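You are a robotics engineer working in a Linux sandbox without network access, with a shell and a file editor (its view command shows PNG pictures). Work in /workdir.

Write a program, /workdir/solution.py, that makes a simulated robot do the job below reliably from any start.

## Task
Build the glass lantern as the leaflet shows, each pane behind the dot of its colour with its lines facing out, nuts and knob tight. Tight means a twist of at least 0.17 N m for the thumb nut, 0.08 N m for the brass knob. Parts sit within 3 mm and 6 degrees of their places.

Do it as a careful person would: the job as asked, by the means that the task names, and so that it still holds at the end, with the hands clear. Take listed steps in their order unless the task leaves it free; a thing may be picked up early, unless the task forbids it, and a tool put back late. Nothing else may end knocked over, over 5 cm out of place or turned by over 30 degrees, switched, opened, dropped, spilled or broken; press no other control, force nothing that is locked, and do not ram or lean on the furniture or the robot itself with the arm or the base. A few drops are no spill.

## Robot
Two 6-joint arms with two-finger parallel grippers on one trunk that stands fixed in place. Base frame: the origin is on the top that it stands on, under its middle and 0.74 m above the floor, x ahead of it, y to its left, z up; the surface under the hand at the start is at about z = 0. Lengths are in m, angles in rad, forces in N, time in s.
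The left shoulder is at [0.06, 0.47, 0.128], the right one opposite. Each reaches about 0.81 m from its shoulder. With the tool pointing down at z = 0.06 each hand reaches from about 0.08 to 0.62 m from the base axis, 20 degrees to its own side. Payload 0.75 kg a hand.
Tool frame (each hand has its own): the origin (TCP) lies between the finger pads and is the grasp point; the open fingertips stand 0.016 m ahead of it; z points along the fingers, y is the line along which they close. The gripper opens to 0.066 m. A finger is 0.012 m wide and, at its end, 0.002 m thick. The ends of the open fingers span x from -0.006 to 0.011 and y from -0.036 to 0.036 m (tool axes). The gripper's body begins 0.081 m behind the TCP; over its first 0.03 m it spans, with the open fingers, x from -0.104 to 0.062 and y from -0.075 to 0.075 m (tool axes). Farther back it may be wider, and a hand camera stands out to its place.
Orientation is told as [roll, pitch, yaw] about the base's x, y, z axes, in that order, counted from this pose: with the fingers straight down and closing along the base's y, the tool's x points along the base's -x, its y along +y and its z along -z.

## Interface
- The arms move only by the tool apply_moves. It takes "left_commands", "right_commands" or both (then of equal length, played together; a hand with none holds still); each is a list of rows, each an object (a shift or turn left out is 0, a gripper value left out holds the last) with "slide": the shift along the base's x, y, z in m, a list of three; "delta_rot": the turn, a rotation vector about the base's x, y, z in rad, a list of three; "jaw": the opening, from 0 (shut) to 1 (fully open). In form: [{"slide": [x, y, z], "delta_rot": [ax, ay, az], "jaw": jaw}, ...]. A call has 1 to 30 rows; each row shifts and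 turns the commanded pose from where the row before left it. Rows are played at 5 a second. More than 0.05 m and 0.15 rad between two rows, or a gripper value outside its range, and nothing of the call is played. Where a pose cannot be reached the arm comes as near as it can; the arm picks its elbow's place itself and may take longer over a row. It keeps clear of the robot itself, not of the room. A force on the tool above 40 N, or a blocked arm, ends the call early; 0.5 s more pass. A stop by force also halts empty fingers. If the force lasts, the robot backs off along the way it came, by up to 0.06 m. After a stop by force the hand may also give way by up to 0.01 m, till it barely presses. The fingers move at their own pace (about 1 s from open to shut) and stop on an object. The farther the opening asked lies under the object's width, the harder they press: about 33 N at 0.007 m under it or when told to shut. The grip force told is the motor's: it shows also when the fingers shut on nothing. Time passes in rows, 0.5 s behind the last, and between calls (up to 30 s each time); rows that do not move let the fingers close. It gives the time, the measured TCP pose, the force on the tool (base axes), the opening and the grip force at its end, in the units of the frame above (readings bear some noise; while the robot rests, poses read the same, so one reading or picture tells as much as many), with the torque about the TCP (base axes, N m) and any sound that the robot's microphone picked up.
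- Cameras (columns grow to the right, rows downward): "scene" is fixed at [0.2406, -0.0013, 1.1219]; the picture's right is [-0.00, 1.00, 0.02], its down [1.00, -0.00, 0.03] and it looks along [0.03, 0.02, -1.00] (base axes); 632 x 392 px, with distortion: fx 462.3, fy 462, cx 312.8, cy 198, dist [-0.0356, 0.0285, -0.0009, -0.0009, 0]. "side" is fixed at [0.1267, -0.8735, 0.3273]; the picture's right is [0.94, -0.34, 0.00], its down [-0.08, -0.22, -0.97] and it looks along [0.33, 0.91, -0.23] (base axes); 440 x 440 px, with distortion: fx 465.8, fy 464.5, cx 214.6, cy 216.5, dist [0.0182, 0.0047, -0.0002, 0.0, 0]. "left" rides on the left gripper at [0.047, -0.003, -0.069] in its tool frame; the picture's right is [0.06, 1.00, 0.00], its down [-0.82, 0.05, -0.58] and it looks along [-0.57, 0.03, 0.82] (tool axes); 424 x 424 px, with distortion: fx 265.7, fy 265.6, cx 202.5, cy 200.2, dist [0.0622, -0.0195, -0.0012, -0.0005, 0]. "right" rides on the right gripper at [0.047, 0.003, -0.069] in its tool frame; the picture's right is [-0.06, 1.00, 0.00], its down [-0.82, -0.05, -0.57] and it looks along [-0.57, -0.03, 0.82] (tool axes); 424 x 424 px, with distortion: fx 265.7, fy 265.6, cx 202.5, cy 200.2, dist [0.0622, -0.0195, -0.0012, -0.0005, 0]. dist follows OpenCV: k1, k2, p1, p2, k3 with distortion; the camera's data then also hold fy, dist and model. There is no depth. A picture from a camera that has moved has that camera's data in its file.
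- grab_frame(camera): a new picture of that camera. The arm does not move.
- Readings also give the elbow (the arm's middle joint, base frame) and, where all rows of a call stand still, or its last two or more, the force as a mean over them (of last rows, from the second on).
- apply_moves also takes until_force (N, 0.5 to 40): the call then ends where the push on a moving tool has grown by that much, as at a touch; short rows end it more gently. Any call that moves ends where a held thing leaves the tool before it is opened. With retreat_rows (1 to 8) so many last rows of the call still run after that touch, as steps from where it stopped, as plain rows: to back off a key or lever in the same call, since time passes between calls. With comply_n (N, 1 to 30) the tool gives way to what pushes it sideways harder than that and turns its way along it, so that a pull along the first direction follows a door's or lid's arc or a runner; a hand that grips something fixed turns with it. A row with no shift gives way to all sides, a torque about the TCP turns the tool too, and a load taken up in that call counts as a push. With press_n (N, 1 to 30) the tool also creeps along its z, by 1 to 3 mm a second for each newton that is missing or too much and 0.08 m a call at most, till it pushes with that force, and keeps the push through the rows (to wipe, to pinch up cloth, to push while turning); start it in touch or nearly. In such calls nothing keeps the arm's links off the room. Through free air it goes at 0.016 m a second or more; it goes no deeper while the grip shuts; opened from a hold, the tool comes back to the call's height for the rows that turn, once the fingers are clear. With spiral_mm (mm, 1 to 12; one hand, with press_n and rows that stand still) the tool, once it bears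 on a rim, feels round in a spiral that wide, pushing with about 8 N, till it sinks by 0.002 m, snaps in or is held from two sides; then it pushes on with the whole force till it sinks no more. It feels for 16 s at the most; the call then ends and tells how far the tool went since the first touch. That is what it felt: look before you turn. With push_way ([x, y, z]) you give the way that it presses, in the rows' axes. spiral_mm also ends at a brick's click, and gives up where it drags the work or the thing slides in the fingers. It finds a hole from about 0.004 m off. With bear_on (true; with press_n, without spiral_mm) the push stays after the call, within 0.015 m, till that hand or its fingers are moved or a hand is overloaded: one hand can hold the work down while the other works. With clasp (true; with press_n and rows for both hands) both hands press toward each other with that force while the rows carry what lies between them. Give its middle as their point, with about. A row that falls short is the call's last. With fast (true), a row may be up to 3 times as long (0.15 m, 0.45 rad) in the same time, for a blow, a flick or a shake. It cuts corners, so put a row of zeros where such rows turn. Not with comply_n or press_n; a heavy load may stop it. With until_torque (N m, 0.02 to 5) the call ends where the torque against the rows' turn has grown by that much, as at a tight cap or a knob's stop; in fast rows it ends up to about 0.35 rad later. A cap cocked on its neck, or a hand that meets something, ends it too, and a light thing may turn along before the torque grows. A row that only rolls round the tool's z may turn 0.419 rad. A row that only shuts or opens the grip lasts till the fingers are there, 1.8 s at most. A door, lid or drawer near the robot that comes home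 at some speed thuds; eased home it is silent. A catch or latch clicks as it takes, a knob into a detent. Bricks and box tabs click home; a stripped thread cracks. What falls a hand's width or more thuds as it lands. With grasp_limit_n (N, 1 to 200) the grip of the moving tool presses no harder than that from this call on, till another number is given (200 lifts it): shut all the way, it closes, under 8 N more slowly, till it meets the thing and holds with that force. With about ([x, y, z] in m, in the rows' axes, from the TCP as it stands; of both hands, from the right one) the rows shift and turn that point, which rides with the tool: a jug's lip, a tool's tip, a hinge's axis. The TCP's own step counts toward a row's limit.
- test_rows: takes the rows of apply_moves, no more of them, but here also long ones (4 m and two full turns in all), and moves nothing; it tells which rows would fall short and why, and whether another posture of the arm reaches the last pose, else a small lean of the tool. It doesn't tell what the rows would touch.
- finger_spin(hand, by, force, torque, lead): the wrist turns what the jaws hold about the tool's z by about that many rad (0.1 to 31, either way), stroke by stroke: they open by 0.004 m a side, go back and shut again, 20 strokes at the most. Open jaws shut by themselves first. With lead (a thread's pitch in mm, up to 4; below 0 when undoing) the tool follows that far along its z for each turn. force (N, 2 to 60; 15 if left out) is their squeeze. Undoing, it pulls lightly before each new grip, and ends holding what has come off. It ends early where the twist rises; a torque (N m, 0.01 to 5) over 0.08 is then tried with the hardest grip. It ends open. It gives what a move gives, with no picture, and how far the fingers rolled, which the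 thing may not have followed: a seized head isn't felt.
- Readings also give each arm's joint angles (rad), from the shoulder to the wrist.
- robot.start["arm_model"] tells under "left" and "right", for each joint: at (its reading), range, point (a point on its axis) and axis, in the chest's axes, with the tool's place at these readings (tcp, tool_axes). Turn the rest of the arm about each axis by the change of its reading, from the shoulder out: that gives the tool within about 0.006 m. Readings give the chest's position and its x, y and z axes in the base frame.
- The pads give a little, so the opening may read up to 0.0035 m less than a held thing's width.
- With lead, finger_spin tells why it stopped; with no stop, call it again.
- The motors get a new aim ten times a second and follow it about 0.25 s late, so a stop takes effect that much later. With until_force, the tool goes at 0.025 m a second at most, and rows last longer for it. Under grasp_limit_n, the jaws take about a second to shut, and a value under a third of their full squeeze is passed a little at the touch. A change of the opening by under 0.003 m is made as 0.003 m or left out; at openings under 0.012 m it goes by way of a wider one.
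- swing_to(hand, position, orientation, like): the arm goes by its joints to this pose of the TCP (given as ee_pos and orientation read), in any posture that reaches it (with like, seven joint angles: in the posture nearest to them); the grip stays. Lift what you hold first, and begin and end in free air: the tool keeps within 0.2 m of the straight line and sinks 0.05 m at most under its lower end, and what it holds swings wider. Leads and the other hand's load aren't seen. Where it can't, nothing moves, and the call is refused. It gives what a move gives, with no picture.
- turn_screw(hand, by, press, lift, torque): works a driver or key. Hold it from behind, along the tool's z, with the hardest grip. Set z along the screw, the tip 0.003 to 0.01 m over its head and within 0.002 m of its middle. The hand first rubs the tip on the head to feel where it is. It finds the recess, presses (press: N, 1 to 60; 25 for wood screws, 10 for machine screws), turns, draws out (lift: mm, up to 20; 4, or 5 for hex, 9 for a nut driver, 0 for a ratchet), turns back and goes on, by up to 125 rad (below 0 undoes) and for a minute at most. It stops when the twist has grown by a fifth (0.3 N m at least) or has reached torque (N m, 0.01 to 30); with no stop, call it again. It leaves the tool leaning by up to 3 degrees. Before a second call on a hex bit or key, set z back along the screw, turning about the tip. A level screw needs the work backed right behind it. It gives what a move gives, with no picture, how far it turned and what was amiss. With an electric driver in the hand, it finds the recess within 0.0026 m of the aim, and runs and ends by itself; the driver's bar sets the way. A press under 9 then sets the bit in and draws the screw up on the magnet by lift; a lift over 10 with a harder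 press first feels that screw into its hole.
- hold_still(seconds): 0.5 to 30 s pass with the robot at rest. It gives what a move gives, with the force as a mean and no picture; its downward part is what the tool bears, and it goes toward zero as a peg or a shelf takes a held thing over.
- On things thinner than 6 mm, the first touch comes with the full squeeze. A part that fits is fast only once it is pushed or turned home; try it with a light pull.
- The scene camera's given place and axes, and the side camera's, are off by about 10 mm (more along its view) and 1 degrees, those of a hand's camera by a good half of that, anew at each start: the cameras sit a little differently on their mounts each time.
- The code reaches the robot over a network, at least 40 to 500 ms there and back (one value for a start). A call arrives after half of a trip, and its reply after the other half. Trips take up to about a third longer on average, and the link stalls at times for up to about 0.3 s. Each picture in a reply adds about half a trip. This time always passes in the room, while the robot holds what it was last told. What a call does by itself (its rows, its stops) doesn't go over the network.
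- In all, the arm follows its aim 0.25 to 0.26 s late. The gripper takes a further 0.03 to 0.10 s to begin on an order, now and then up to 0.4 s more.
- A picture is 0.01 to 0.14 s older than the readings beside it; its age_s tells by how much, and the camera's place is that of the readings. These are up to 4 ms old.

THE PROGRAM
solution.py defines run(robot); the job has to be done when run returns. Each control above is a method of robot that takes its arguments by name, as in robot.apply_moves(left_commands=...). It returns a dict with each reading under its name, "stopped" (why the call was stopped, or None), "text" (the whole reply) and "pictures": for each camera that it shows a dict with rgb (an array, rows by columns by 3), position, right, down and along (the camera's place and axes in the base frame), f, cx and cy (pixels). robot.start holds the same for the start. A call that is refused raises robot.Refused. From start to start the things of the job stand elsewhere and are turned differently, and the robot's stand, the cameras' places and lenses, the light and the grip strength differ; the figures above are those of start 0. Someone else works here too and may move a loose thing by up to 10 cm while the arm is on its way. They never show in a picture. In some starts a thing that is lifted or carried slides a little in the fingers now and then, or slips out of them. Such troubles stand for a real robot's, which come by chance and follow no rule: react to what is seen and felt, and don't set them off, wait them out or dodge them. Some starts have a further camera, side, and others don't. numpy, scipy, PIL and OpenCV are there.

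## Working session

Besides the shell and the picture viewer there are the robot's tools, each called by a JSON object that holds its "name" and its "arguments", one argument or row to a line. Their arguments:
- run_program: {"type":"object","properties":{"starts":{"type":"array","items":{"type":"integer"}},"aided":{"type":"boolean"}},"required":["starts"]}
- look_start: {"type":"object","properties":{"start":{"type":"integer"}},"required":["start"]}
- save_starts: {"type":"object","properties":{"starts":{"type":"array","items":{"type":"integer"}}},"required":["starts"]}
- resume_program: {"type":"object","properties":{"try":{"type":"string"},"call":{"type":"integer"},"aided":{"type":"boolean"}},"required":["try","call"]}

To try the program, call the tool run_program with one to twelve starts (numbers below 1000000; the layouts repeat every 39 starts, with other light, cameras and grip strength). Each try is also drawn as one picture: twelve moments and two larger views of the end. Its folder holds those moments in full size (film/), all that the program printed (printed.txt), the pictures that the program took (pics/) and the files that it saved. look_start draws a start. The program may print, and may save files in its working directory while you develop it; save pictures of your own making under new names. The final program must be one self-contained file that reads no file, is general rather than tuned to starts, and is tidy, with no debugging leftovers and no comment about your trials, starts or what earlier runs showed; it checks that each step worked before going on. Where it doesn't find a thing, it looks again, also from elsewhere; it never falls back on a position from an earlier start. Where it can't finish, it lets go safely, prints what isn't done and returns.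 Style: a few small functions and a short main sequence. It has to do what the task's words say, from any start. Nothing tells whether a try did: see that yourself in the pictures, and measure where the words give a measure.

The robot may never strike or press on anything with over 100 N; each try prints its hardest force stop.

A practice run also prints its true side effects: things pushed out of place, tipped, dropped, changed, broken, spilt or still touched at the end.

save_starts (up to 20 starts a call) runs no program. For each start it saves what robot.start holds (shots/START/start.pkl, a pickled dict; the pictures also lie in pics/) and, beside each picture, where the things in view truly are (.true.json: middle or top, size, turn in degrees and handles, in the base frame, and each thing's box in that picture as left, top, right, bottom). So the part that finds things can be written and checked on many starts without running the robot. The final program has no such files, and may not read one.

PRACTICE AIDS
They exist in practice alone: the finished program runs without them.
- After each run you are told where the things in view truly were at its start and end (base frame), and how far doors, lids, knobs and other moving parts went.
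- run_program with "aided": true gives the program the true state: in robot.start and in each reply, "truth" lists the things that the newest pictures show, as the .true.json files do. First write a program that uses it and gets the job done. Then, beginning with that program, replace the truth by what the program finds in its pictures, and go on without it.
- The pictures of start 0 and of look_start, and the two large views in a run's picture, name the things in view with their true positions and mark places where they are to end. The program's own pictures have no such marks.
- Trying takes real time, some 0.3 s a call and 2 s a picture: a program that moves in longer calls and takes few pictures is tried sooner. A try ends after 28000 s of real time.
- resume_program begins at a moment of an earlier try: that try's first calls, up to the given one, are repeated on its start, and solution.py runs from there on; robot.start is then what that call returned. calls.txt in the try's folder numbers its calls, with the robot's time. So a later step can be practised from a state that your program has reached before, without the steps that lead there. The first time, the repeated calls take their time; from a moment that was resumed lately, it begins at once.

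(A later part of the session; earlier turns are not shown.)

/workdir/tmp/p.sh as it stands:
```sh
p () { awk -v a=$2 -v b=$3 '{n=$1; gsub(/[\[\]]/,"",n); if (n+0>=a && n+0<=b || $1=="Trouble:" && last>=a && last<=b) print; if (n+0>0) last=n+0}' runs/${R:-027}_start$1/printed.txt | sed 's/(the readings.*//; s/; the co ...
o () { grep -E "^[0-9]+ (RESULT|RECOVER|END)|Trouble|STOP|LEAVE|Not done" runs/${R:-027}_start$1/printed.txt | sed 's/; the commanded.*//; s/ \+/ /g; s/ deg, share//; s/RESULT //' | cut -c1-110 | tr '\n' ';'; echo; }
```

```bash
cd /workdir; . tmp/p.sh; export R=028; for s in 43 76 67 80 75 48; do echo == $s; o $s | sed 's/\[ *\([-0-9. ]*\)\] [-0-9.]* [0-9.]*//g; s/Trouble: stopped in row[^;]*;//g; s/STOP apply_moves stopped in row [0-9]* //g; s/the force on the tool passed its limit at//g; s/(the re[^;]*//g'; done
```

```text
== 43
289 cup ;319 candle ;352 post 1 ;385 post 2 ;419 post 3 ;450 post 4 ;486 post 5 ;516 post 6 ;559 blue pane ;597 purple pane ;637 red pane ;672 orange pane ;713 yellow pane ;750 green pane ;785 top ring ; [945] (left hand): the held thing left the tool;Trouble: the lantern is no longer where it was seen;964 RECOVER;Trouble: the lantern is no longer where it was seen;1042 RECOVER;Trouble: the lantern is no longer where it was seen;1120 RECOVER;Trouble: the lantern is no longer where it was seen;Not done: thumb nut 1, thumb nut 2, thumb nut 3, cap, knob;1200 END ;
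== 76
258 cup ;287 candle ;317 post 1 ;347 post 2 ;379 post 3 ;417 post 4 ;447 post 5 ;482 post 6 ;525 blue pane ;572 purple pane ;608 red pane ;645 orange pane ; [668] (right hand):  40 N ;668 RECOVER; [677] (right hand):  40 N ;677 RECOVER; [689] (right hand):  41 N ;689 RECOVER; [701] (right hand):  40 N ;Not done: yellow pane, green pane, top ring, thumb nut 1, thumb nut 2, thumb nut 3, cap, knob;Trouble: the pane did not stay where it was set down;709 RECOVER;783 END ;
== 67
Trouble: the fingers missed the cup;110 RECOVER;477 cup ;507 candle ;537 post 1 ;570 post 2 ;609 post 3 ;649 post 4 ;679 post 5 ;730 post 6 ;767 blue pane ;802 purple pane ;849 red pane ;887 orange pane ;922 yellow pane ;958 green pane ;985 top ring ; [1087] (left hand): the torque grew by the amount asked;1094 thumb nut 1 ; [1193] (left hand): the torque grew by the amount asked; [1244] (left hand): the torque grew by the amount asked;1252 thumb nut 2 ; [1392] (right hand): the held thing left the tool; [1412] (right hand): the held thing left the tool;Trouble: the lantern is no longer where it was seen;1431 RECOVER;Trouble: the lantern is no longer where it was seen;1508 RECOVER;Trouble: the lantern is no longer where it was seen;1585 RECOVER;Trouble: the lantern is no longer where it was seen;Not done: thumb nut 3, cap, knob;1665 END ;
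== 80
275 cup ;302 candle ;339 post 1 ;369 post 2 ;402 post 3 ;433 post 4 ;472 post 5 ;502 post 6 ;547 red pane ;595 orange pane ;633 yellow pane ;674 green pane ;716 blue pane ;758 purple pane ;797 top ring ; [893] (left hand): the torque grew by the amount asked;900 thumb nut 1 ; [1025] (left hand): the held thing left the tool; [1054] (left hand): the held thing left the tool; [1078] (left hand): the torque grew by the amount asked;1092 thumb nut 2 ; [1216] (right hand): the torque grew by the amount asked;1226 thumb nut 3 ;1252 cap ; [1347] (right hand):  40 N (the r; [1360] (right hand):  40 N ;Trouble: the fingers missed the knob;1420 RECOVER;Trouble: the fingers missed the knob;1504 RECOVER;Trouble: the fingers missed the knob;1588 RECOVER; [1682] (right hand): the torque grew by the amount asked; [1683] (right hand):  40 N ; [1712] (right hand): the held thing left the tool; [1713] (right hand):  40 N ; [1742] (right hand): the held thing left the tool; [1743] (right hand):  40 N ; [1790] (right hand): the torque grew by the amount asked; [1791] (right hand):  40 N ; [1816] (right hand):  40 N ; [1817] (right hand):  40 N ; [1836] (right hand):  40 N ;1844 knob ;1847 END ;
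== 75
 [114] (left hand): the held thing left the tool;114 RECOVER;443 cup ;476 candle ;517 post 1 ;554 post 2 ;602 post 3 ;632 post 4 ;668 post 5 ;700 post 6 ;Trouble: the blue pane sticks;737 RECOVER; [846] (right hand):  40 N ;846 RECOVER; [1092] (right hand):  40 N (the r;1092 RECOVER; [1189] (right hand):  40 N ;Not done: blue pane, purple pane, red pane, orange pane, yellow pane, green pane, top ring, thumb nut 1, thumb;Trouble: the pane did not stay where it was set down;1197 RECOVER;1271 END ;
== 48
291 cup ;318 candle ;353 post 1 ;387 post 2 ;420 post 3 ;453 post 4 ;486 post 5 ;517 post 6 ;554 blue pane ;592 purple pane ;630 red pane ;668 orange pane ;707 yellow pane ;746 green pane ;871 top ring ; [1024] (left hand): the held thing left the tool; [1053] (left hand): the held thing left the tool;Trouble: the lantern is no longer where it was seen;1071 RECOVER;Trouble: the lantern is no longer where it was seen;1149 RECOVER;Trouble: the lantern is no longer where it was seen;1227 RECOVER;Trouble: the lantern is no longer where it was seen;Not done: thumb nut 1, thumb nut 2, thumb nut 3, cap, knob;1307 END ;
```

```bash
cd /workdir; wc -l src/*; cat tmp/p.sh; cat build.sh
```

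```text
  141 src/a_geometry.py
  188 src/b_arm.py
  197 src/c_vision.py
  122 src/d_shapes.py
   65 src/e_calibrate.py
  112 src/f_bench.py
  261 src/g_find.py
  223 src/h_handle.py
  152 src/i_base.py
  371 src/j_build.py
 1832 total
p () { awk -v a=$2 -v b=$3 '{n=$1; gsub(/[\[\]]/,"",n); if (n+0>=a && n+0<=b || $1=="Trouble:" && last>=a && last<=b) print; if (n+0>0) last=n+0}' runs/${R:-027}_start$1/printed.txt | sed 's/(the readings.*//; s/; the commanded.*//; s/ \+/ /g; s/ -0\.0\b/ 0/g; s/ 0\.0\b/ 0/g; s/ fit / /; s/ | base.*//' | cut -c1-${W:-130}; }
o () { grep -E "^[0-9]+ (RESULT|RECOVER|END)|Trouble|STOP|LEAVE|Not done" runs/${R:-027}_start$1/printed.txt | sed 's/; the commanded.*//; s/ \+/ /g; s/ deg, share//; s/RESULT //' | cut -c1-110 | tr '\n' ';'; echo; }
#!/bin/bash
# usage: build.sh [dev files...]   (no argument: the final program)
cd /workdir; cat src/*.py "$@" > solution.py; python3 -m py_compile solution.py && wc -l solution.py
```

```bash
cd /workdir; cat src/a_geometry.py src/b_arm.py
```

```text
"""Builds the glass lantern with two arms, guided by 3-D outline models fitted to the pictures.

Poses are 4 x 4 matrices in the base frame. A part's own origin is the middle of its underside.
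"""
import collections
import copy
import functools
import itertools

import cv2
import numpy as np
from numpy.linalg import inv, norm
from scipy import ndimage
from scipy.optimize import least_squares, linear_sum_assignment
from scipy.spatial import ConvexHull
from scipy.spatial.transform import Rotation

X, Y, Z = np.eye(3)
DOWN = np.diag([-1.0, 1.0, -1.0])
SIXTH = np.pi / 3


class Trouble(Exception):
    """A step did not work out."""


# ---------------------------------------------------------------- geometry

def rot(vector):
    return cv2.Rodrigues(np.array(vector, float))[0]


def pose(position=(0, 0, 0), axes=np.eye(3)):
    T = np.eye(4)
    T[:3, :3], T[:3, 3] = axes, position
    return T


def motion(six):
    return pose(six[:3], rot(six[3:]))


def six_of(T):
    return np.r_[T[:3, 3], Rotation.from_matrix(T[:3, :3]).as_rotvec()]


def upright(position, yaw=0.0):
    return pose(position, rot(Z * yaw))


def lifted(T, height):
    return pose(Z * height) @ T


def turned_about(T, pivot, vector):
    return pose(pivot, rot(vector)) @ pose(-pivot) @ T


def carry(T, points):
    return points @ T[:3, :3].T + T[:3, 3]


def heading(angle):
    return np.stack([np.cos(angle), np.sin(angle), np.zeros_like(angle)], -1)


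def bearing(vector):
    return np.arctan2(vector[1], vector[0])


def wrap(angle, period=2 * np.pi):
    return (angle + period / 2) % period - period / 2


def apart(A, B):
    """Level distance between the origins of two poses."""
    return norm(A[:2, 3] - B[:2, 3])


def tool_axes(azimuth, lean=np.zeros(3)):
    """Fingers down and the camera facing the azimuth, then tipped by the level rotation vector lean."""
    return rot(lean) @ rot(Z * azimuth) @ DOWN


def tipping(towards, angle):
    """The lean that points the fingers by an angle towards an azimuth."""
    return angle * heading(towards - np.pi / 2)


def lean_of(T):
    axis = np.cross(-Z, T[:3, 2])
    return axis * np.arctan2(norm(axis), -T[2, 2]) / max(norm(axis), 1e-12)


class Solid:
    """A convex body, kept as its bounding planes and as points along its edges."""

    def __init__(self, corners):
        corners = np.array(corners, float)
        hull = ConvexHull(corners)
        self.planes = hull.equations[np.unique(hull.equations.round(6), axis=0, return_index=True)[1]]
        touches = np.abs(corners @ self.planes[:, :3].T + self.planes[:, 3]) < 1e-6
        points = np.vstack([np.linspace(corners[i], corners[j], 2 + int(norm(corners[i] - corners[j]) / 0.01))
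                            for i, j in itertools.combinations(hull.vertices, 2)
                            if (touches[i] & touches[j]).sum() > 1])
        self.points = points[np.unique((points / 0.006).round(), axis=0, return_index=True)[1]]
        self.middle = corners.mean(0)
        self.radius = norm(corners - self.middle, axis=1).max()

    def at(self, T):
        moved = copy.copy(self)
        moved.planes, moved.points, moved.middle = self.planes @ inv(T), carry(T, self.points), carry(T, self.middle)
        return moved

    def distance(self, points):
        return (points @ self.planes[:, :3].T + self.planes[:, 3]).max(-1)

    def hides(self, points, eye, margin):
        """Which of the points lie behind the body, grown by the margin, as seen from the eye."""
        outside = points @ self.planes[:, :3].T + self.planes[:, 3] - margin
        rate = (eye - points) @ self.planes[:, :3].T
        crossing = -outside / np.where(rate == 0, 1e-12, rate)
        return np.where(rate < 0, crossing, 0).max(1).clip(0) < np.where(rate < 0, 1, crossing).min(1).clip(None, 1)


def box(xs, ys, zs):
    return Solid(list(itertools.product(xs, ys, zs)))


def lathe(profile, at=np.zeros(3), sides=12):
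    """A convex body of revolution from (radius, height) pairs."""
    around = heading(np.arange(sides) * 2 * np.pi / sides)
    return Solid(np.vstack([at + r * around + z * Z for r, z in profile]))


def gap(bodies, obstacles, enough=0.03):
    """The least distance between two lists of solids, as far as it is less than enough."""
    for a, b in itertools.product(bodies, obstacles):
        if b.distance(a.middle) - a.radius < enough and a.distance(b.middle) - b.radius < enough:
            enough = min(enough, a.distance(b.points).min(), b.distance(a.points).min())
    return enough


# ---------------------------------------------------------------- the arms

JOINT_LOW = np.array([-3.0, -1.5, 0.2, -2.8, 0.3, -3.02])
JOINT_HIGH = np.array([3.0, 1.36, 2.8, 2.8, 2.12, 3.02])
WRIST_REACH = 0.595
OPEN = 0.066
FINGER = Solid([(x * half, y, z) for half, ys, z in [(0.0065, (0, 0.002), 0.016), (0.03, (0.002, 0.025), -0.048),
                                                     (0.022, (0.002, 0.028), -0.081)] for x in (-1, 1) for y in ys])
HAND = [box((-0.033, 0.033), (-0.078, 0.078), (-0.112, -0.081)),
        box((-0.045, 0.045), (-0.05, 0.05), (-0.24, -0.112)),
        box((0.03, 0.063), (-0.013, 0.013), (-0.11, -0.066)),
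        box((-0.105, -0.03), (-0.025, 0.025), (-0.15, -0.09))]
HAND_POINTS = np.vstack([FINGER.points * [side, side, 1] + side * 0.03 * Y for side in (1, -1)] + [part.points for part in HAND])


def fingers(T, opening):
    return [FINGER.at(T @ pose(side * opening / 2 * Y, np.diag([side, side, 1]))) for side in (1, -1)]


def hand(T, opening):
    return fingers(T, opening) + [solid.at(T) for solid in HAND]


def friction(q):
    """The middle and the half width of the band within which a joint does not follow its command."""
    forearm = np.sin(q[1] + q[2])
    load = np.sin(q[1]) + forearm
    return (np.array([0, 3.8 * forearm - 18 * load, -6.8 * forearm, 0, 0, 0]) / 1000,
            np.array([2.2, 4.3 + 10.5 * load, 8.5, 1.7, 4.5, 2]) / 1000)


def give(q):
    """How far the commands must lie beyond the joints for each newton that the upright tool pushes down with."""
    forearm = np.sin(q[1] + q[2])
    return np.array([0, np.sin(q[1]) + forearm, forearm, 0, 0, 0]) * 0.0023


def rows_between(A, B):
    slide, turn = B[:3, 3] - A[:3, 3], six_of(B @ inv(A))[3:]
    count = 1 + int(max(norm(slide) / 0.048, norm(turn) / 0.145))
    return [{"slide": list(slide / count), "delta_rot": list(turn / count)} for _ in range(count)]


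class Arm:
    """One arm, moved in true poses: its joint offsets and its friction are made up for here."""

    def __init__(self, robot, side):
        self.robot, self.side = robot, side
        model = robot.start["arm_model"][side]
        chain = np.vstack([np.array(model["point"])[[1, 3, 5]], model["tcp"]])
        self.shoulder = chain[0] + robot.start["chest position"]
        self.links = norm(np.diff(chain, axis=0), axis=1)
        self.foot = lathe([(0.117, 0), (0.117, 0.07), (0.09, 0.095)], self.shoulder * [1, 1, 0], 24)
        self.offsets, self.shift = np.zeros(6), np.zeros(3)
        self.sightings = []
        self.held = None
        self.grip = None
        self.read(robot.start)
        self.bracket = inv(self.tcp) @ camera_pose(robot.start["pictures"][side])
        self.mount = self.bracket
        self.aim = self.resting_aim

    def forward(self, q):
        T = pose(self.shoulder, rot(Z * q[0]) @ rot(Y * q[1])) @ pose(Z * self.links[0], rot(Y * q[2]))
        return T @ pose(Z * self.links[1], rot(Z * q[3]) @ rot(Y * q[4])) @ pose(Z * self.links[2], rot(Z * q[5]))

    def wrist(self, T):
        return T[:3, 3] - self.links[2] * T[:3, 2] - self.shoulder

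    def joints(self, T):
        wrist, (upper, fore, _) = self.wrist(T), self.links
        elbow = np.arccos(np.clip((wrist @ wrist - upper ** 2 - fore ** 2) / (2 * upper * fore), -1, 1))
        pitch = np.arctan2(norm(wrist[:2]), wrist[2]) - np.arctan2(fore * np.sin(elbow), upper + fore * np.cos(elbow))
        M = (rot(Z * bearing(wrist)) @ rot(Y * (pitch + elbow))).T @ T[:3, :3]
        return np.array([bearing(wrist), pitch, elbow, np.arctan2(M[1, 2], M[0, 2]),
                         np.arccos(np.clip(M[2, 2], -1, 1)), np.arctan2(M[2, 1], -M[2, 0])])

    def readings_for(self, T):
        return wrap(self.joints(T) - self.offsets)

    def reaches(self, T):
        """Whether the joints allow a pose, and the robot does not take it to be too near the arm's own foot."""
        q = self.readings_for(T)
        if self.foot.distance(T[:3, 3]) < 0.1 and self.foot.distance(carry(self.forward(q), HAND_POINTS)).min() < 0:
            return False
        return norm(self.wrist(T)) < WRIST_REACH + 0.001 and (JOINT_LOW < q).all() and (q < JOINT_HIGH).all()

    def within_reach(self, T, pivot=None):
        """The pose, tipped about the pivot just as far as the arm needs to get there."""
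        pivot = T[:3, 3] if pivot is None else pivot
        for _ in range(40):
            wrist = self.wrist(T)
            excess = norm(wrist) - WRIST_REACH
            if excess < 1e-4:
                break
            gain = np.cross(wrist / norm(wrist), wrist + self.shoulder - pivot) * [1, 1, 0]
            T = turned_about(T, pivot, gain / norm(gain) * min(0.05, excess / norm(gain)))
        return T

    def span(self, points):
        """The level distance from the shoulder."""
        return norm((points - self.shoulder)[..., :2], axis=-1)

    def radial(self, position):
        return bearing(position - self.shoulder)

    @property
    def tcp(self):
        return self.forward(self.q + self.offsets)

    @property
    def resting_aim(self):
        """About where the robot itself sets the joints' commands, at the start and after a stop."""
        return self.q + 1.2 * friction(self.q)[0]

    def read(self, reply):
        axes = Rotation.from_euler("xyz", reply[self.side + "_orientation"]).as_matrix() @ DOWN
        self.reading = pose(reply[self.side + "_ee_pos"], axes)
        self.q = self.joints(pose(self.shift) @ self.reading)
        self.opening = reply[self.side + "_gripper_width"]
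        self.reply = reply
        self.carry_along()

    def carry_along(self):
        if self.held:
            self.held.pose = self.tcp @ self.grip

    def attitude(self, T):
        """A pose as position, lean and an azimuth that counts whole turns the way the wrist joint does."""
        lean, q = lean_of(T), self.readings_for(T)
        azimuth = bearing((rot(-lean) @ T[:3, :3] @ DOWN)[:, 0])
        return np.r_[T[:3, 3], lean, q[0] - q[5] + wrap(azimuth - q[0] + q[5])]

    def line(self, A, B, stride=0.035):
        """Evenly spaced poses from A (left out) to B."""
        a, b = self.attitude(A), self.attitude(B)
        count = 1 + int(max(norm((b - a)[:3]) / stride, norm((b - a)[3:]) / 0.12))
        return [self.within_reach(pose(s[:3], tool_axes(s[6], s[3:6]))) for s in np.linspace(a, b, count + 1)[1:]]

    def command(self, rows, **options):
        self.read(self.robot.apply_moves(**{self.side + "_commands": rows}, **options))
        if self.reply["stopped"] or "out of reach" in self.reply["text"]:
            self.aim = self.resting_aim
            return False
        return True

    def play(self, aims, opening=None, pause=1, **options):
        """Takes the joints' commands through the aims; tells whether nothing stopped it."""
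        rows = []
        for aim in aims:
            rows += rows_between(self.forward(self.aim), self.forward(aim))
            self.aim = aim
        rows += [{"slide": [0, 0, 0]} for _ in range(pause)]
        if opening is not None:
            rows[0]["jaw"] = opening / OPEN
        return all(self.command(rows[first:first + 30], **options) for first in range(0, len(rows), 30))

    def follow(self, path, opening=None, learn=0.3):
        """Moves through the poses, and learns this share of what the arm is left off the last one."""
        aims, q = [], self.q
        for T in path:
            goal = self.readings_for(T)
            sag, band = friction(goal)
            aims.append(goal + sag + np.clip(20 * (goal - q), -band, band))
            q = (q + goal) / 2
        if not self.play(aims, opening):
            raise Trouble(self.reply["stopped"] or "the %s arm does not get there" % self.side)
        self.aim = self.aim - learn * (goal - self.q)

    def go(self, *goals, stride=0.035, **options):
        """Moves in straight lines through the goals, easing into the last."""
        path = [self.tcp]
        for goal in goals:
            path += self.line(path[-1], goal, stride)
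        a, b = self.attitude(path[-2]), self.attitude(path[-1])
        if norm(a - b) > 0.008:
            path[-1:-1] = [pose(s[:3], tool_axes(s[6], s[3:6])) for s in (b + 0.4 * (a - b), b + 0.1 * (a - b))]
        self.follow(path[1:], **options)

    def relax(self):
        """Takes back any push, by commanding the pose that the arm is in."""
        self.follow([self.tcp], learn=0)

    def jaws(self, opening, force=None):
        limit = {} if force is None else {"grasp_limit_n": force}
        self.command([{"jaw": opening / OPEN}], **limit)
```

```bash
cd /workdir; cat src/c_vision.py src/d_shapes.py src/e_calibrate.py
```

```text
# ---------------------------------------------------------------- pictures

def camera_pose(picture):
    axes = np.array([picture["right"], picture["down"], picture["along"]]).T
    return pose(picture["position"], Rotation.from_matrix(axes).as_matrix())


def sample(image, uv):
    uv = uv.astype(np.float32)
    return cv2.remap(image, uv[..., 0], uv[..., 1], cv2.INTER_CUBIC, borderMode=cv2.BORDER_REPLICATE)


def grain_of(image, faint):
    """How clearly an edge runs through each pixel, as a vector at twice the angle of its normal."""
    smooth = np.log(cv2.GaussianBlur(image.clip(0), (0, 0), 0.7) + 40)
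    gx, gy = (cv2.Sobel(smooth, cv2.CV_32F, *order) for order in ((1, 0), (0, 1)))
    xx, yy, xy = (cv2.transform(a * b, np.ones((1, 3))) for a, b in ((gx, gx), (gy, gy), (gx, gy)))
    return np.dstack([xx - yy, 2 * xy]) / (xx + yy + faint)[..., None]


def tint_of(rgb):
    """Red over green, green over blue, and brightness, as logarithms."""
    return np.log(rgb.clip(0) + 12) @ np.array([[1, 0, 0], [-1, 1, 1], [0, -1, 0]], np.float32)


class View:
    """A picture with its lens, its camera's pose and, in the camera's frame, the fingers that hide some of it."""

    def __init__(self, picture):
        self.image = picture["rgb"].astype(np.float32)
        self.focal = np.array([picture["f"], picture.get("fy", picture["f"])])
        self.centre = np.array([picture["cx"], picture["cy"]])
        self.distortion = np.array(picture.get("dist", np.zeros(5)), float)
        self.pose = camera_pose(picture)
        self.blinds = []

    def project(self, points):
        p = carry(inv(self.pose), points)
        x, y = np.moveaxis(p[..., :2] / np.maximum(p[..., 2:], 1e-3), -1, 0).clip(-3, 3)
        k1, k2, p1, p2, k3 = self.distortion
        r = np.minimum(x * x + y * y, 2)
        bulge = 1 + r * (k1 + r * (k2 + r * k3))
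        return self.centre + self.focal * np.stack([x * bulge + 2 * p1 * x * y + p2 * (r + 2 * x * x),
                                                    y * bulge + 2 * p2 * x * y + p1 * (r + 2 * y * y)], -1)

    def rays(self, uv):
        flat = cv2.undistortPoints(((uv - self.centre) / self.focal).reshape(-1, 1, 2), np.eye(3), self.distortion)
        return np.c_[flat.reshape(-1, 2), np.ones(len(flat))] @ self.pose[:3, :3].T

    def grain(self):
        return cv2.GaussianBlur(grain_of(self.image, 0.1), (0, 0), 1.2)

    def unhidden(self):
        """A mask of the pixels that the blinds leave free."""
        height, width = self.image.shape[:2]
        uv = np.stack(np.meshgrid(np.arange(2.0, width, 4), np.arange(2.0, height, 4)), -1)
        free = self.shows(self.pose[:3, 3] + self.rays(uv)).reshape(uv.shape[:2]).astype(np.float32)
        return cv2.resize(cv2.erode(free, np.ones((3, 3))), (width, height))

    def frames(self, uv):
        return ((uv > 3) & (uv < np.array(self.image.shape[1::-1]) - 4)).all(-1)

    def shows(self, points, others=()):
        seen, local = self.frames(self.project(points)), carry(inv(self.pose), points)
        for solid in self.blinds:
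            seen[seen] = ~solid.hides(local[seen], 0 * Z, 0.0015)
        for solid in others:
            seen[seen] = ~solid.hides(points[seen], self.pose[:3, 3], 0.0005)
        return seen


# An outline is an array with a row for each point on an edge: the point, the edge's direction, a direction
# across it, and whether the picture gets brighter (1) or darker (-1) that way, or may do either (0).

def circle(radius, height, count, change=0, at=np.zeros(3)):
    angles = (np.arange(count) + 0.5) * 2 * np.pi / count
    out = heading(angles)
    return np.c_[at + radius * out + height * Z, heading(angles + np.pi / 2), out, np.full(count, change)]


def segment(a, b, across, count, change=0):
    a, b = np.array(a, float), np.array(b, float)
    share = (np.arange(count)[:, None] + 0.5) / count
    return np.c_[a + share * (b - a), np.tile(np.r_[(b - a) / norm(b - a), across, change], (count, 1))]


def flanks(profile, eye, count, change=0, at=np.zeros(3)):
    """The silhouette of a body of revolution."""
    lines, eye = [np.zeros((0, 10))], eye - at
    for (r0, z0), (r1, z1) in zip(profile, profile[1:]):
        cosine = (r0 + (r1 - r0) * (eye[2] - z0) / (z1 - z0 + 1e-9)) / (norm(eye[:2]) + 1e-9)
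        for side in (1, -1) if abs(cosine) < 1 else ():
            out = heading(bearing(eye) + side * np.arccos(cosine))
            lines.append(segment(at + r0 * out + z0 * Z, at + r1 * out + z1 * Z, out, count, change))
    return np.vstack(lines)


def outline_in(view, shape, T, others=()):
    """What a view shows of a shape's outline at a pose: points, pixels, normals and brightness changes."""
    eye = carry(inv(T), view.pose[:3, 3])
    outline = shape.outline(eye)
    for solid in () if shape.clear else shape.solids:
        outline = outline[~solid.hides(outline[:, :3], eye, -0.0002)]
    outline = outline[view.shows(carry(T, outline[:, :3]), others)]
    points = carry(T, outline[:, :3])
    uv = view.project(points)
    along, across = (view.project(points + 1e-4 * outline[:, i:i + 3] @ T[:3, :3].T) - uv for i in (3, 6))
    normal = along[:, ::-1] * [1, -1] / (norm(along, axis=1, keepdims=True) + 1e-12)
    return points, uv, normal * np.where((normal * across).sum(1) < 0, -1, 1)[:, None], outline[:, 9]


def nearest_edges(view, uv, normal, change, span):
    """For each pixel, how far along its normal the likeliest edge lies, and how clear that edge is."""
    steps = np.arange(-span - 1, span + 1.01, 0.5)
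    line = uv[:, None] + steps[:, None] * normal[:, None]
    profile = sum(sample(view.image, line + side * normal[:, None, ::-1] * [1, -1]) for side in (-1, 0, 1)) / 3
    slope = profile[:, 2:] - profile[:, :-2]
    strength = norm(slope, axis=2) * (change[:, None] * slope.sum(2) >= 0)
    strength *= 100 / (profile[:, 1:-1].max(2).clip(0) + 40)
    before, peak, after, steps = strength[:, :-2], strength[:, 1:-1], strength[:, 2:], steps[2:-2]
    score = np.minimum(peak, 25) * ((peak >= before) & (peak > after)) * np.exp(-(steps / span) ** 2)
    best = np.arange(len(uv)), score.argmax(1)
    bend = np.minimum(before[best] - 2 * peak[best] + after[best], -1e-6)
    clarity = np.clip((peak[best] - 3) / 12, 0, 1) * (score[best] > 0)
    return (steps[best[1]] + 0.25 * (before[best] - after[best]) / bend) * (clarity > 0), clarity


# A body is a list of parts or views that move as one, with the expected error along and about a frame's axes.
Body = collections.namedtuple("Body", "things frame freedom")


def edge_terms(view, part, bodies, others, span):
    """For each point seen of a part's outline: how the bodies' motions shift it, and the nearest edge."""
    points, uv, normal, change = outline_in(view, part.shape, part.pose, others)
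    if not len(points):
        return np.zeros((0, 6 * len(bodies) + 2))
    pull = np.stack([((view.project(points + 1e-5 * axis) - uv) * normal).sum(1) / 1e-5 for axis in (X, Y, Z)], 1)
    slopes = [((part in things) - (view in things)) * slope @ frame[:3, :3]
              for things, frame, _ in bodies for slope in (pull, np.cross(points - frame[:3, 3], pull))]
    return np.column_stack(slopes + list(nearest_edges(view, uv, normal, change, span)))


def adjust(views, parts, bodies, spans=(8, 5, 3, 2, 2), others=()):
    """Moves the bodies till the parts' outlines lie on the edges in the views.

    Gives for each part how well each of its points has met an edge, and the information matrix."""
    prior = np.diag(np.concatenate([body.freedom for body in bodies]) ** -2)
    bodies, x = list(bodies), np.zeros(len(prior))
    for span in spans:
        solids = {part: part.solids for part in parts} if len(parts) > 1 else {}
        screens = [[solid for other in solids if other is not part for solid in solids[other]] for part in parts]
        terms = [np.vstack([edge_terms(view, part, bodies, screen + list(others), span) for view in views])
                 for part, screen in zip(parts, screens)]
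        rows = np.vstack(terms)
        J, offset, clarity, dx = rows[:, :-2], rows[:, -2], rows[:, -1], 0 * x
        for _ in range(4):
            weight = 2 * clarity / (1 + (3 * (offset - J @ dx) / span) ** 2) ** 2
            information = J.T @ (J * weight[:, None]) + prior
            dx = np.linalg.solve(information, J.T @ (weight * offset) - prior @ x)
        x += dx
        for index, (body, step) in enumerate(zip(bodies, dx.reshape(-1, 6))):
            bodies[index] = body._replace(frame=body.frame @ motion(step))
            for thing in body.things:
                thing.pose = bodies[index].frame @ inv(body.frame) @ thing.pose
    return [(np.abs(rows[:, -2] - rows[:, :-2] @ dx) < 1) * np.sqrt(rows[:, -1]) for rows in terms], information


def share_of(hits):
    return hits.sum() / max(len(hits), 10)


def fit(views, part, T, freedom, frame=None, spans=(8, 5, 3, 2, 2), others=()):
    """The pose near T that fits a part to the views, the share of its outline found and the information matrix."""
    part = copy.copy(part)
    part.pose = T
    hits, information = adjust(views, [part], [Body([part], T if frame is None else frame, freedom)], spans, others)
    return part.pose, share_of(hits[0]), information


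def scan(views, shape, T, reach, others=(), count=4):
    """The shifts of a pose, up to the reach along each axis, that put most of the outline on edges."""
    step = min(3 * norm(view.pose[:3, 3] - carry(T, shape.solids[0].middle)) / view.focal[0] for view in views)
    axes = [np.linspace(-r, r, 1 + 2 * min(int(r / step + 0.5), 16)) * (r > step / 2) for r in reach]
    shifts = np.stack(np.meshgrid(*axes, indexing="ij"), -1)
    score = np.zeros(shifts.shape[:3])
    for view in views:
        points, _, normal, _ = outline_in(view, shape, T, others)
        for point, (nx, ny) in list(zip(points, normal))[::1 + len(points) // 150]:
            u, v = np.moveaxis(view.project(point + shifts).round().astype(int), -1, 0)
            grain = view.grain[v.clip(0, len(view.grain) - 1), u.clip(0, view.grain.shape[1] - 1)]
            score += grain @ [nx * nx - ny * ny, 2 * nx * ny]
    peaks = score == ndimage.maximum_filter(score, 3)
    return [pose(shift) @ T for shift in shifts[peaks][np.argsort(-score[peaks])[:count]]]


# ---------------------------------------------------------------- the parts

COLOURS = ["red", "orange", "yellow", "green", "blue", "purple"]
BASE_RADIUS, BASE_TOP, RAIL_TOP = 0.0954, 0.02, 0.0246
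POST_HEIGHT, PANE_HEIGHT, RING_HEIGHT = 0.106, 0.1, 0.008
RING_RADIUS, RING_BORE, ROD_CIRCLE = 0.088, 0.03, 0.072
PANE_CIRCLE = ROD_CIRCLE * np.cos(SIXTH / 2)
RODS = [ROD_CIRCLE * heading((k + 0.5) * SIXTH) for k in range(6)]
ROD_TOPS = [0.131, 0.143] * 3


class Shape:
    def __init__(self, outline, *solids, clear=False):
        self.outline, self.solids, self.clear = outline, solids, clear


def rim(radius, near, far, eye, count, change=0):
    """A circle that lies at one height on the eye's side, and at another beyond."""
    line = circle(radius, far, count, change)
    line[line[:, 6:9] @ eye > radius, 2] = near
    return line


def base_outline(eye):
    lines = [rim(BASE_RADIUS, 0.0017, BASE_TOP - 0.0033, eye, 90, 1)]
    for k in range(6):
        out, along = heading(k * SIXTH), heading(k * SIXTH + np.pi / 2)
        lines.append(circle(0.0096, BASE_TOP + 0.0003, 14, -1, 0.08 * out))
        for side in (1, -1):
            middle = (PANE_CIRCLE + side * 0.002) * out + RAIL_TOP * Z
            lines.append(segment(middle - 0.026 * along, middle + 0.026 * along, side * out, 8, -1))
    return np.vstack(lines)


def rods_outline(eye):
    lines = [base_outline(eye)]
    for rod, top in zip(RODS, ROD_TOPS):
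        lines += [flanks([(0.003, 0.03), (0.003, 0.122)], eye, 8, at=rod), circle(0.0021, top, 6, at=rod),
                  flanks([(0.003, 0.126), (0.003, top - 0.001)], eye, int((top - 0.124) / 0.002), at=rod)]
    return np.vstack(lines)


def post_outline(eye):
    """The grooves open a sixth of a turn to either side of the post's x axis."""
    skin = np.vstack([circle(0.012, POST_HEIGHT, 40), circle(0.012, 0, 24),
                      flanks([(0.012, 0), (0.012, POST_HEIGHT)], eye, 20)])
    lines, top = [circle(0.0034, POST_HEIGHT, 14, 1)], POST_HEIGHT * Z
    for angle in (SIXTH, -SIXTH):
        out, along = heading(angle), heading(angle + np.pi / 2)
        skin = skin[skin[:, 6:9] @ out < 0.95]
        lines.append(segment(0.006 * out - 0.003 * along + top, 0.006 * out + 0.003 * along + top, out, 6))
        for wall in (0.0035 * along, -0.0035 * along):
            lines.append(segment(0.0067 * out + wall + top, 0.011 * out + wall + top, -wall / norm(wall), 6))
            lines.append(segment(0.0115 * out + wall, 0.0115 * out + wall + top, -wall / norm(wall), 6))
    return np.vstack(lines + [skin])


def pane_outline(eye):
    """The lined face looks along the pane's y axis."""
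    lines, top = [], PANE_HEIGHT * Z
    for side in (1, -1):
        face, end = side * 0.003 * Y, side * 0.029 * X
        for level in (0 * Z, top):
            lines.append(segment(level + face - 0.028 * X, level + face + 0.028 * X, side * Y, 16))
            lines.append(segment(level + end - 0.002 * Y, level + end + 0.002 * Y, side * X, 4))
        lines += [segment(end + edge, end + edge + top, side * X, 12) for edge in (face, -face)]
    return np.vstack(lines)


def ring_outline(eye):
    lines = [rim(RING_RADIUS, 0.0006, RING_HEIGHT - 0.0006, eye, 160), rim(RING_BORE, RING_HEIGHT, 0, eye, 60)]
    return np.vstack(lines + [circle(0.0036, RING_HEIGHT, 16, 1, rod) for rod in RODS])


def cup_outline(eye):
    foot = circle(0.0242, 0, 36)
    return np.vstack([foot[foot[:, 6:9] @ eye > 0.025], circle(0.025, 0.032, 36), circle(0.0219, 0.032, 36),
                      circle(0.022, 0.0055, 36), flanks([(0.0242, 0), (0.025, 0.032)], eye, 8)])


def turned_shape(profiles, circles):
    """A shape from convex (radius, height) profiles and its sharp rims as (radius, height)."""
    rims = [circle(r, z, 12 + int(r * 900)) for r, z in circles]
    return Shape(lambda eye: np.vstack(rims + [flanks(profile, eye, 8) for profile in profiles]),
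                 *[lathe(profile, sides=16) for profile in profiles])


SHAPES = {
    "base": Shape(base_outline, lathe([(BASE_RADIUS, 0), (BASE_RADIUS, BASE_TOP - 0.0033)], sides=24),
                  *[lathe([(0.003, BASE_TOP), (0.003, top)], rod, 6) for rod, top in zip(RODS, ROD_TOPS)]),
    "cup": Shape(cup_outline, lathe([(0.0242, 0), (0.025, 0.032)], sides=16), clear=True),
    "candle": turned_shape([[(0.02, 0), (0.02, 0.0485)]], [(0.02, 0), (0.02, 0.0485)]),
    "post": Shape(post_outline, lathe([(0.012, 0), (0.012, POST_HEIGHT)])),
    "pane": Shape(pane_outline, box((-0.029, 0.029), (-0.003, 0.003), (0, PANE_HEIGHT))),
    "ring": Shape(ring_outline, lathe([(RING_RADIUS, 0), (RING_RADIUS, RING_HEIGHT)], sides=36), clear=True),
    "nut": turned_shape([[(0.0125, 0), (0.0125, 0.012)]], [(0.0125, 0), (0.0125, 0.012), (0.003, 0.012)]),
    "cap": turned_shape([[(0.034, 0.006), (0.034, 0.0075)], [(0.0213, 0), (0.0213, 0.0267)],
                         [(0.026, 0.0267), (0.003, 0.0376)], [(0.003, 0.0376), (0.003, 0.0445)]],
                        [(0.034, 0.0075), (0.026, 0.0267)]),
    "knob": turned_shape([[(0.0085, 0), (0.0085, 0.0105)], [(0.0125, 0.0105), (0.0125, 0.023), (0.001, 0.0295)]],
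                         [(0.0085, 0), (0.0125, 0.0105), (0.0125, 0.023)]),
}


class Part:
    def __init__(self, kind, T, colour=None):
        self.kind, self.shape, self.pose, self.colour = kind, SHAPES[kind], T, colour
        self.seated, self.seat = kind == "base", None

    @property
    def radius(self):
        return norm(self.shape.solids[0].points[:, :2], axis=1).max()

    @property
    def solids(self):
        return [solid.at(self.pose) for solid in self.shape.solids]


def solids_of(parts):
    return [solid for part in parts for solid in part.solids]


# ---------------------------------------------------------------- looking and calibrating

Sighting = collections.namedtuple("Sighting", "view seen weight place")


def hand_view(arm, picture):
    """The view of a hand's camera, at its true pose."""
    view = View(picture)
    view.told, view.reading = view.pose, arm.reading
    arm.q = arm.joints(view.told @ inv(arm.bracket))
    arm.carry_along()
    view.pose = arm.tcp @ arm.mount
    view.blinds = fingers(inv(arm.mount), arm.opening)
    return view


def snap(arm):
    return hand_view(arm, arm.robot.grab_frame(camera=arm.side)["pictures"][arm.side])


def viewpoint(arm, target, azimuth, lean, distance, ahead=0.35):
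    """A tool pose whose camera sees the target at an angle ahead of the way that the fingers point."""
    axes = tool_axes(azimuth, lean)
    eye = target - distance * axes @ [-np.sin(ahead), 0, np.cos(ahead)]
    return arm.within_reach(pose(eye - axes @ arm.mount[:3, 3], axes), target)


def match_readings(arm):
    """Finds the camera's bracket and the steady shift between the readings and the places told with pictures."""
    views = [sighting.view for sighting in arm.sightings]
    terms = np.vstack([np.c_[view.reading[:3, :3], np.eye(3)] for view in views] + [0.1 * np.eye(6)[3:]])
    sums = np.concatenate([(view.told - view.reading)[:3, 3] for view in views] + [np.zeros(3)])
    place, arm.shift = np.linalg.lstsq(terms, sums, rcond=None)[0].reshape(2, 3)
    axes = Rotation.from_matrix([(inv(view.reading) @ view.told)[:3, :3] for view in views]).mean()
    arm.bracket = pose(place, axes.as_matrix())


def calibrate(arms, places):
    """Solves for the joint offsets, the cameras' mounts and the places where the base has stood."""
    starts = [upright(T[:3, 3] * [1, 1, 0], bearing(T[:3, 0])) for T in places]
    spread = np.r_[np.tile([0.03] * 6 + [0.005] * 3 + [0.01] * 3, 2), np.tile([0.05, 0.05, 0.2], len(places))]
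    joints = [[arm.joints(sighting.view.told @ inv(arm.bracket)) for sighting in arm.sightings] for arm in arms]

    def unpack(x):
        return x[:24].reshape(2, 2, 6), [T @ upright([a, b, 0], c) for T, (a, b, c) in zip(starts, x[24:].reshape(-1, 3))]

    def misfit(x):
        errors, poses = unpack(x)
        return np.concatenate([x / spread] + [
            weight @ six_of(inv(arm.forward(q + offsets) @ arm.bracket @ motion(shift) @ seen) @ poses[place])
            for arm, (offsets, shift), angles in zip(arms, errors, joints)
            for q, (_, seen, weight, place) in zip(angles, arm.sightings)])

    errors, places[:] = unpack(least_squares(misfit, 0 * spread, x_scale=spread, loss="soft_l1", f_scale=2).x)
    for arm, (offsets, shift) in zip(arms, errors):
        arm.offsets, arm.mount = offsets, arm.bracket @ motion(shift)


def record_sighting(arm, view, T, information, place):
    floor = np.diag([2e-4] * 3 + [5e-4] * 3) ** 2
    weight = np.linalg.cholesky(inv(inv(information) + floor)).T
    arm.sightings.append(Sighting(view, inv(view.pose) @ T, weight, place))
    match_readings(arm)
```

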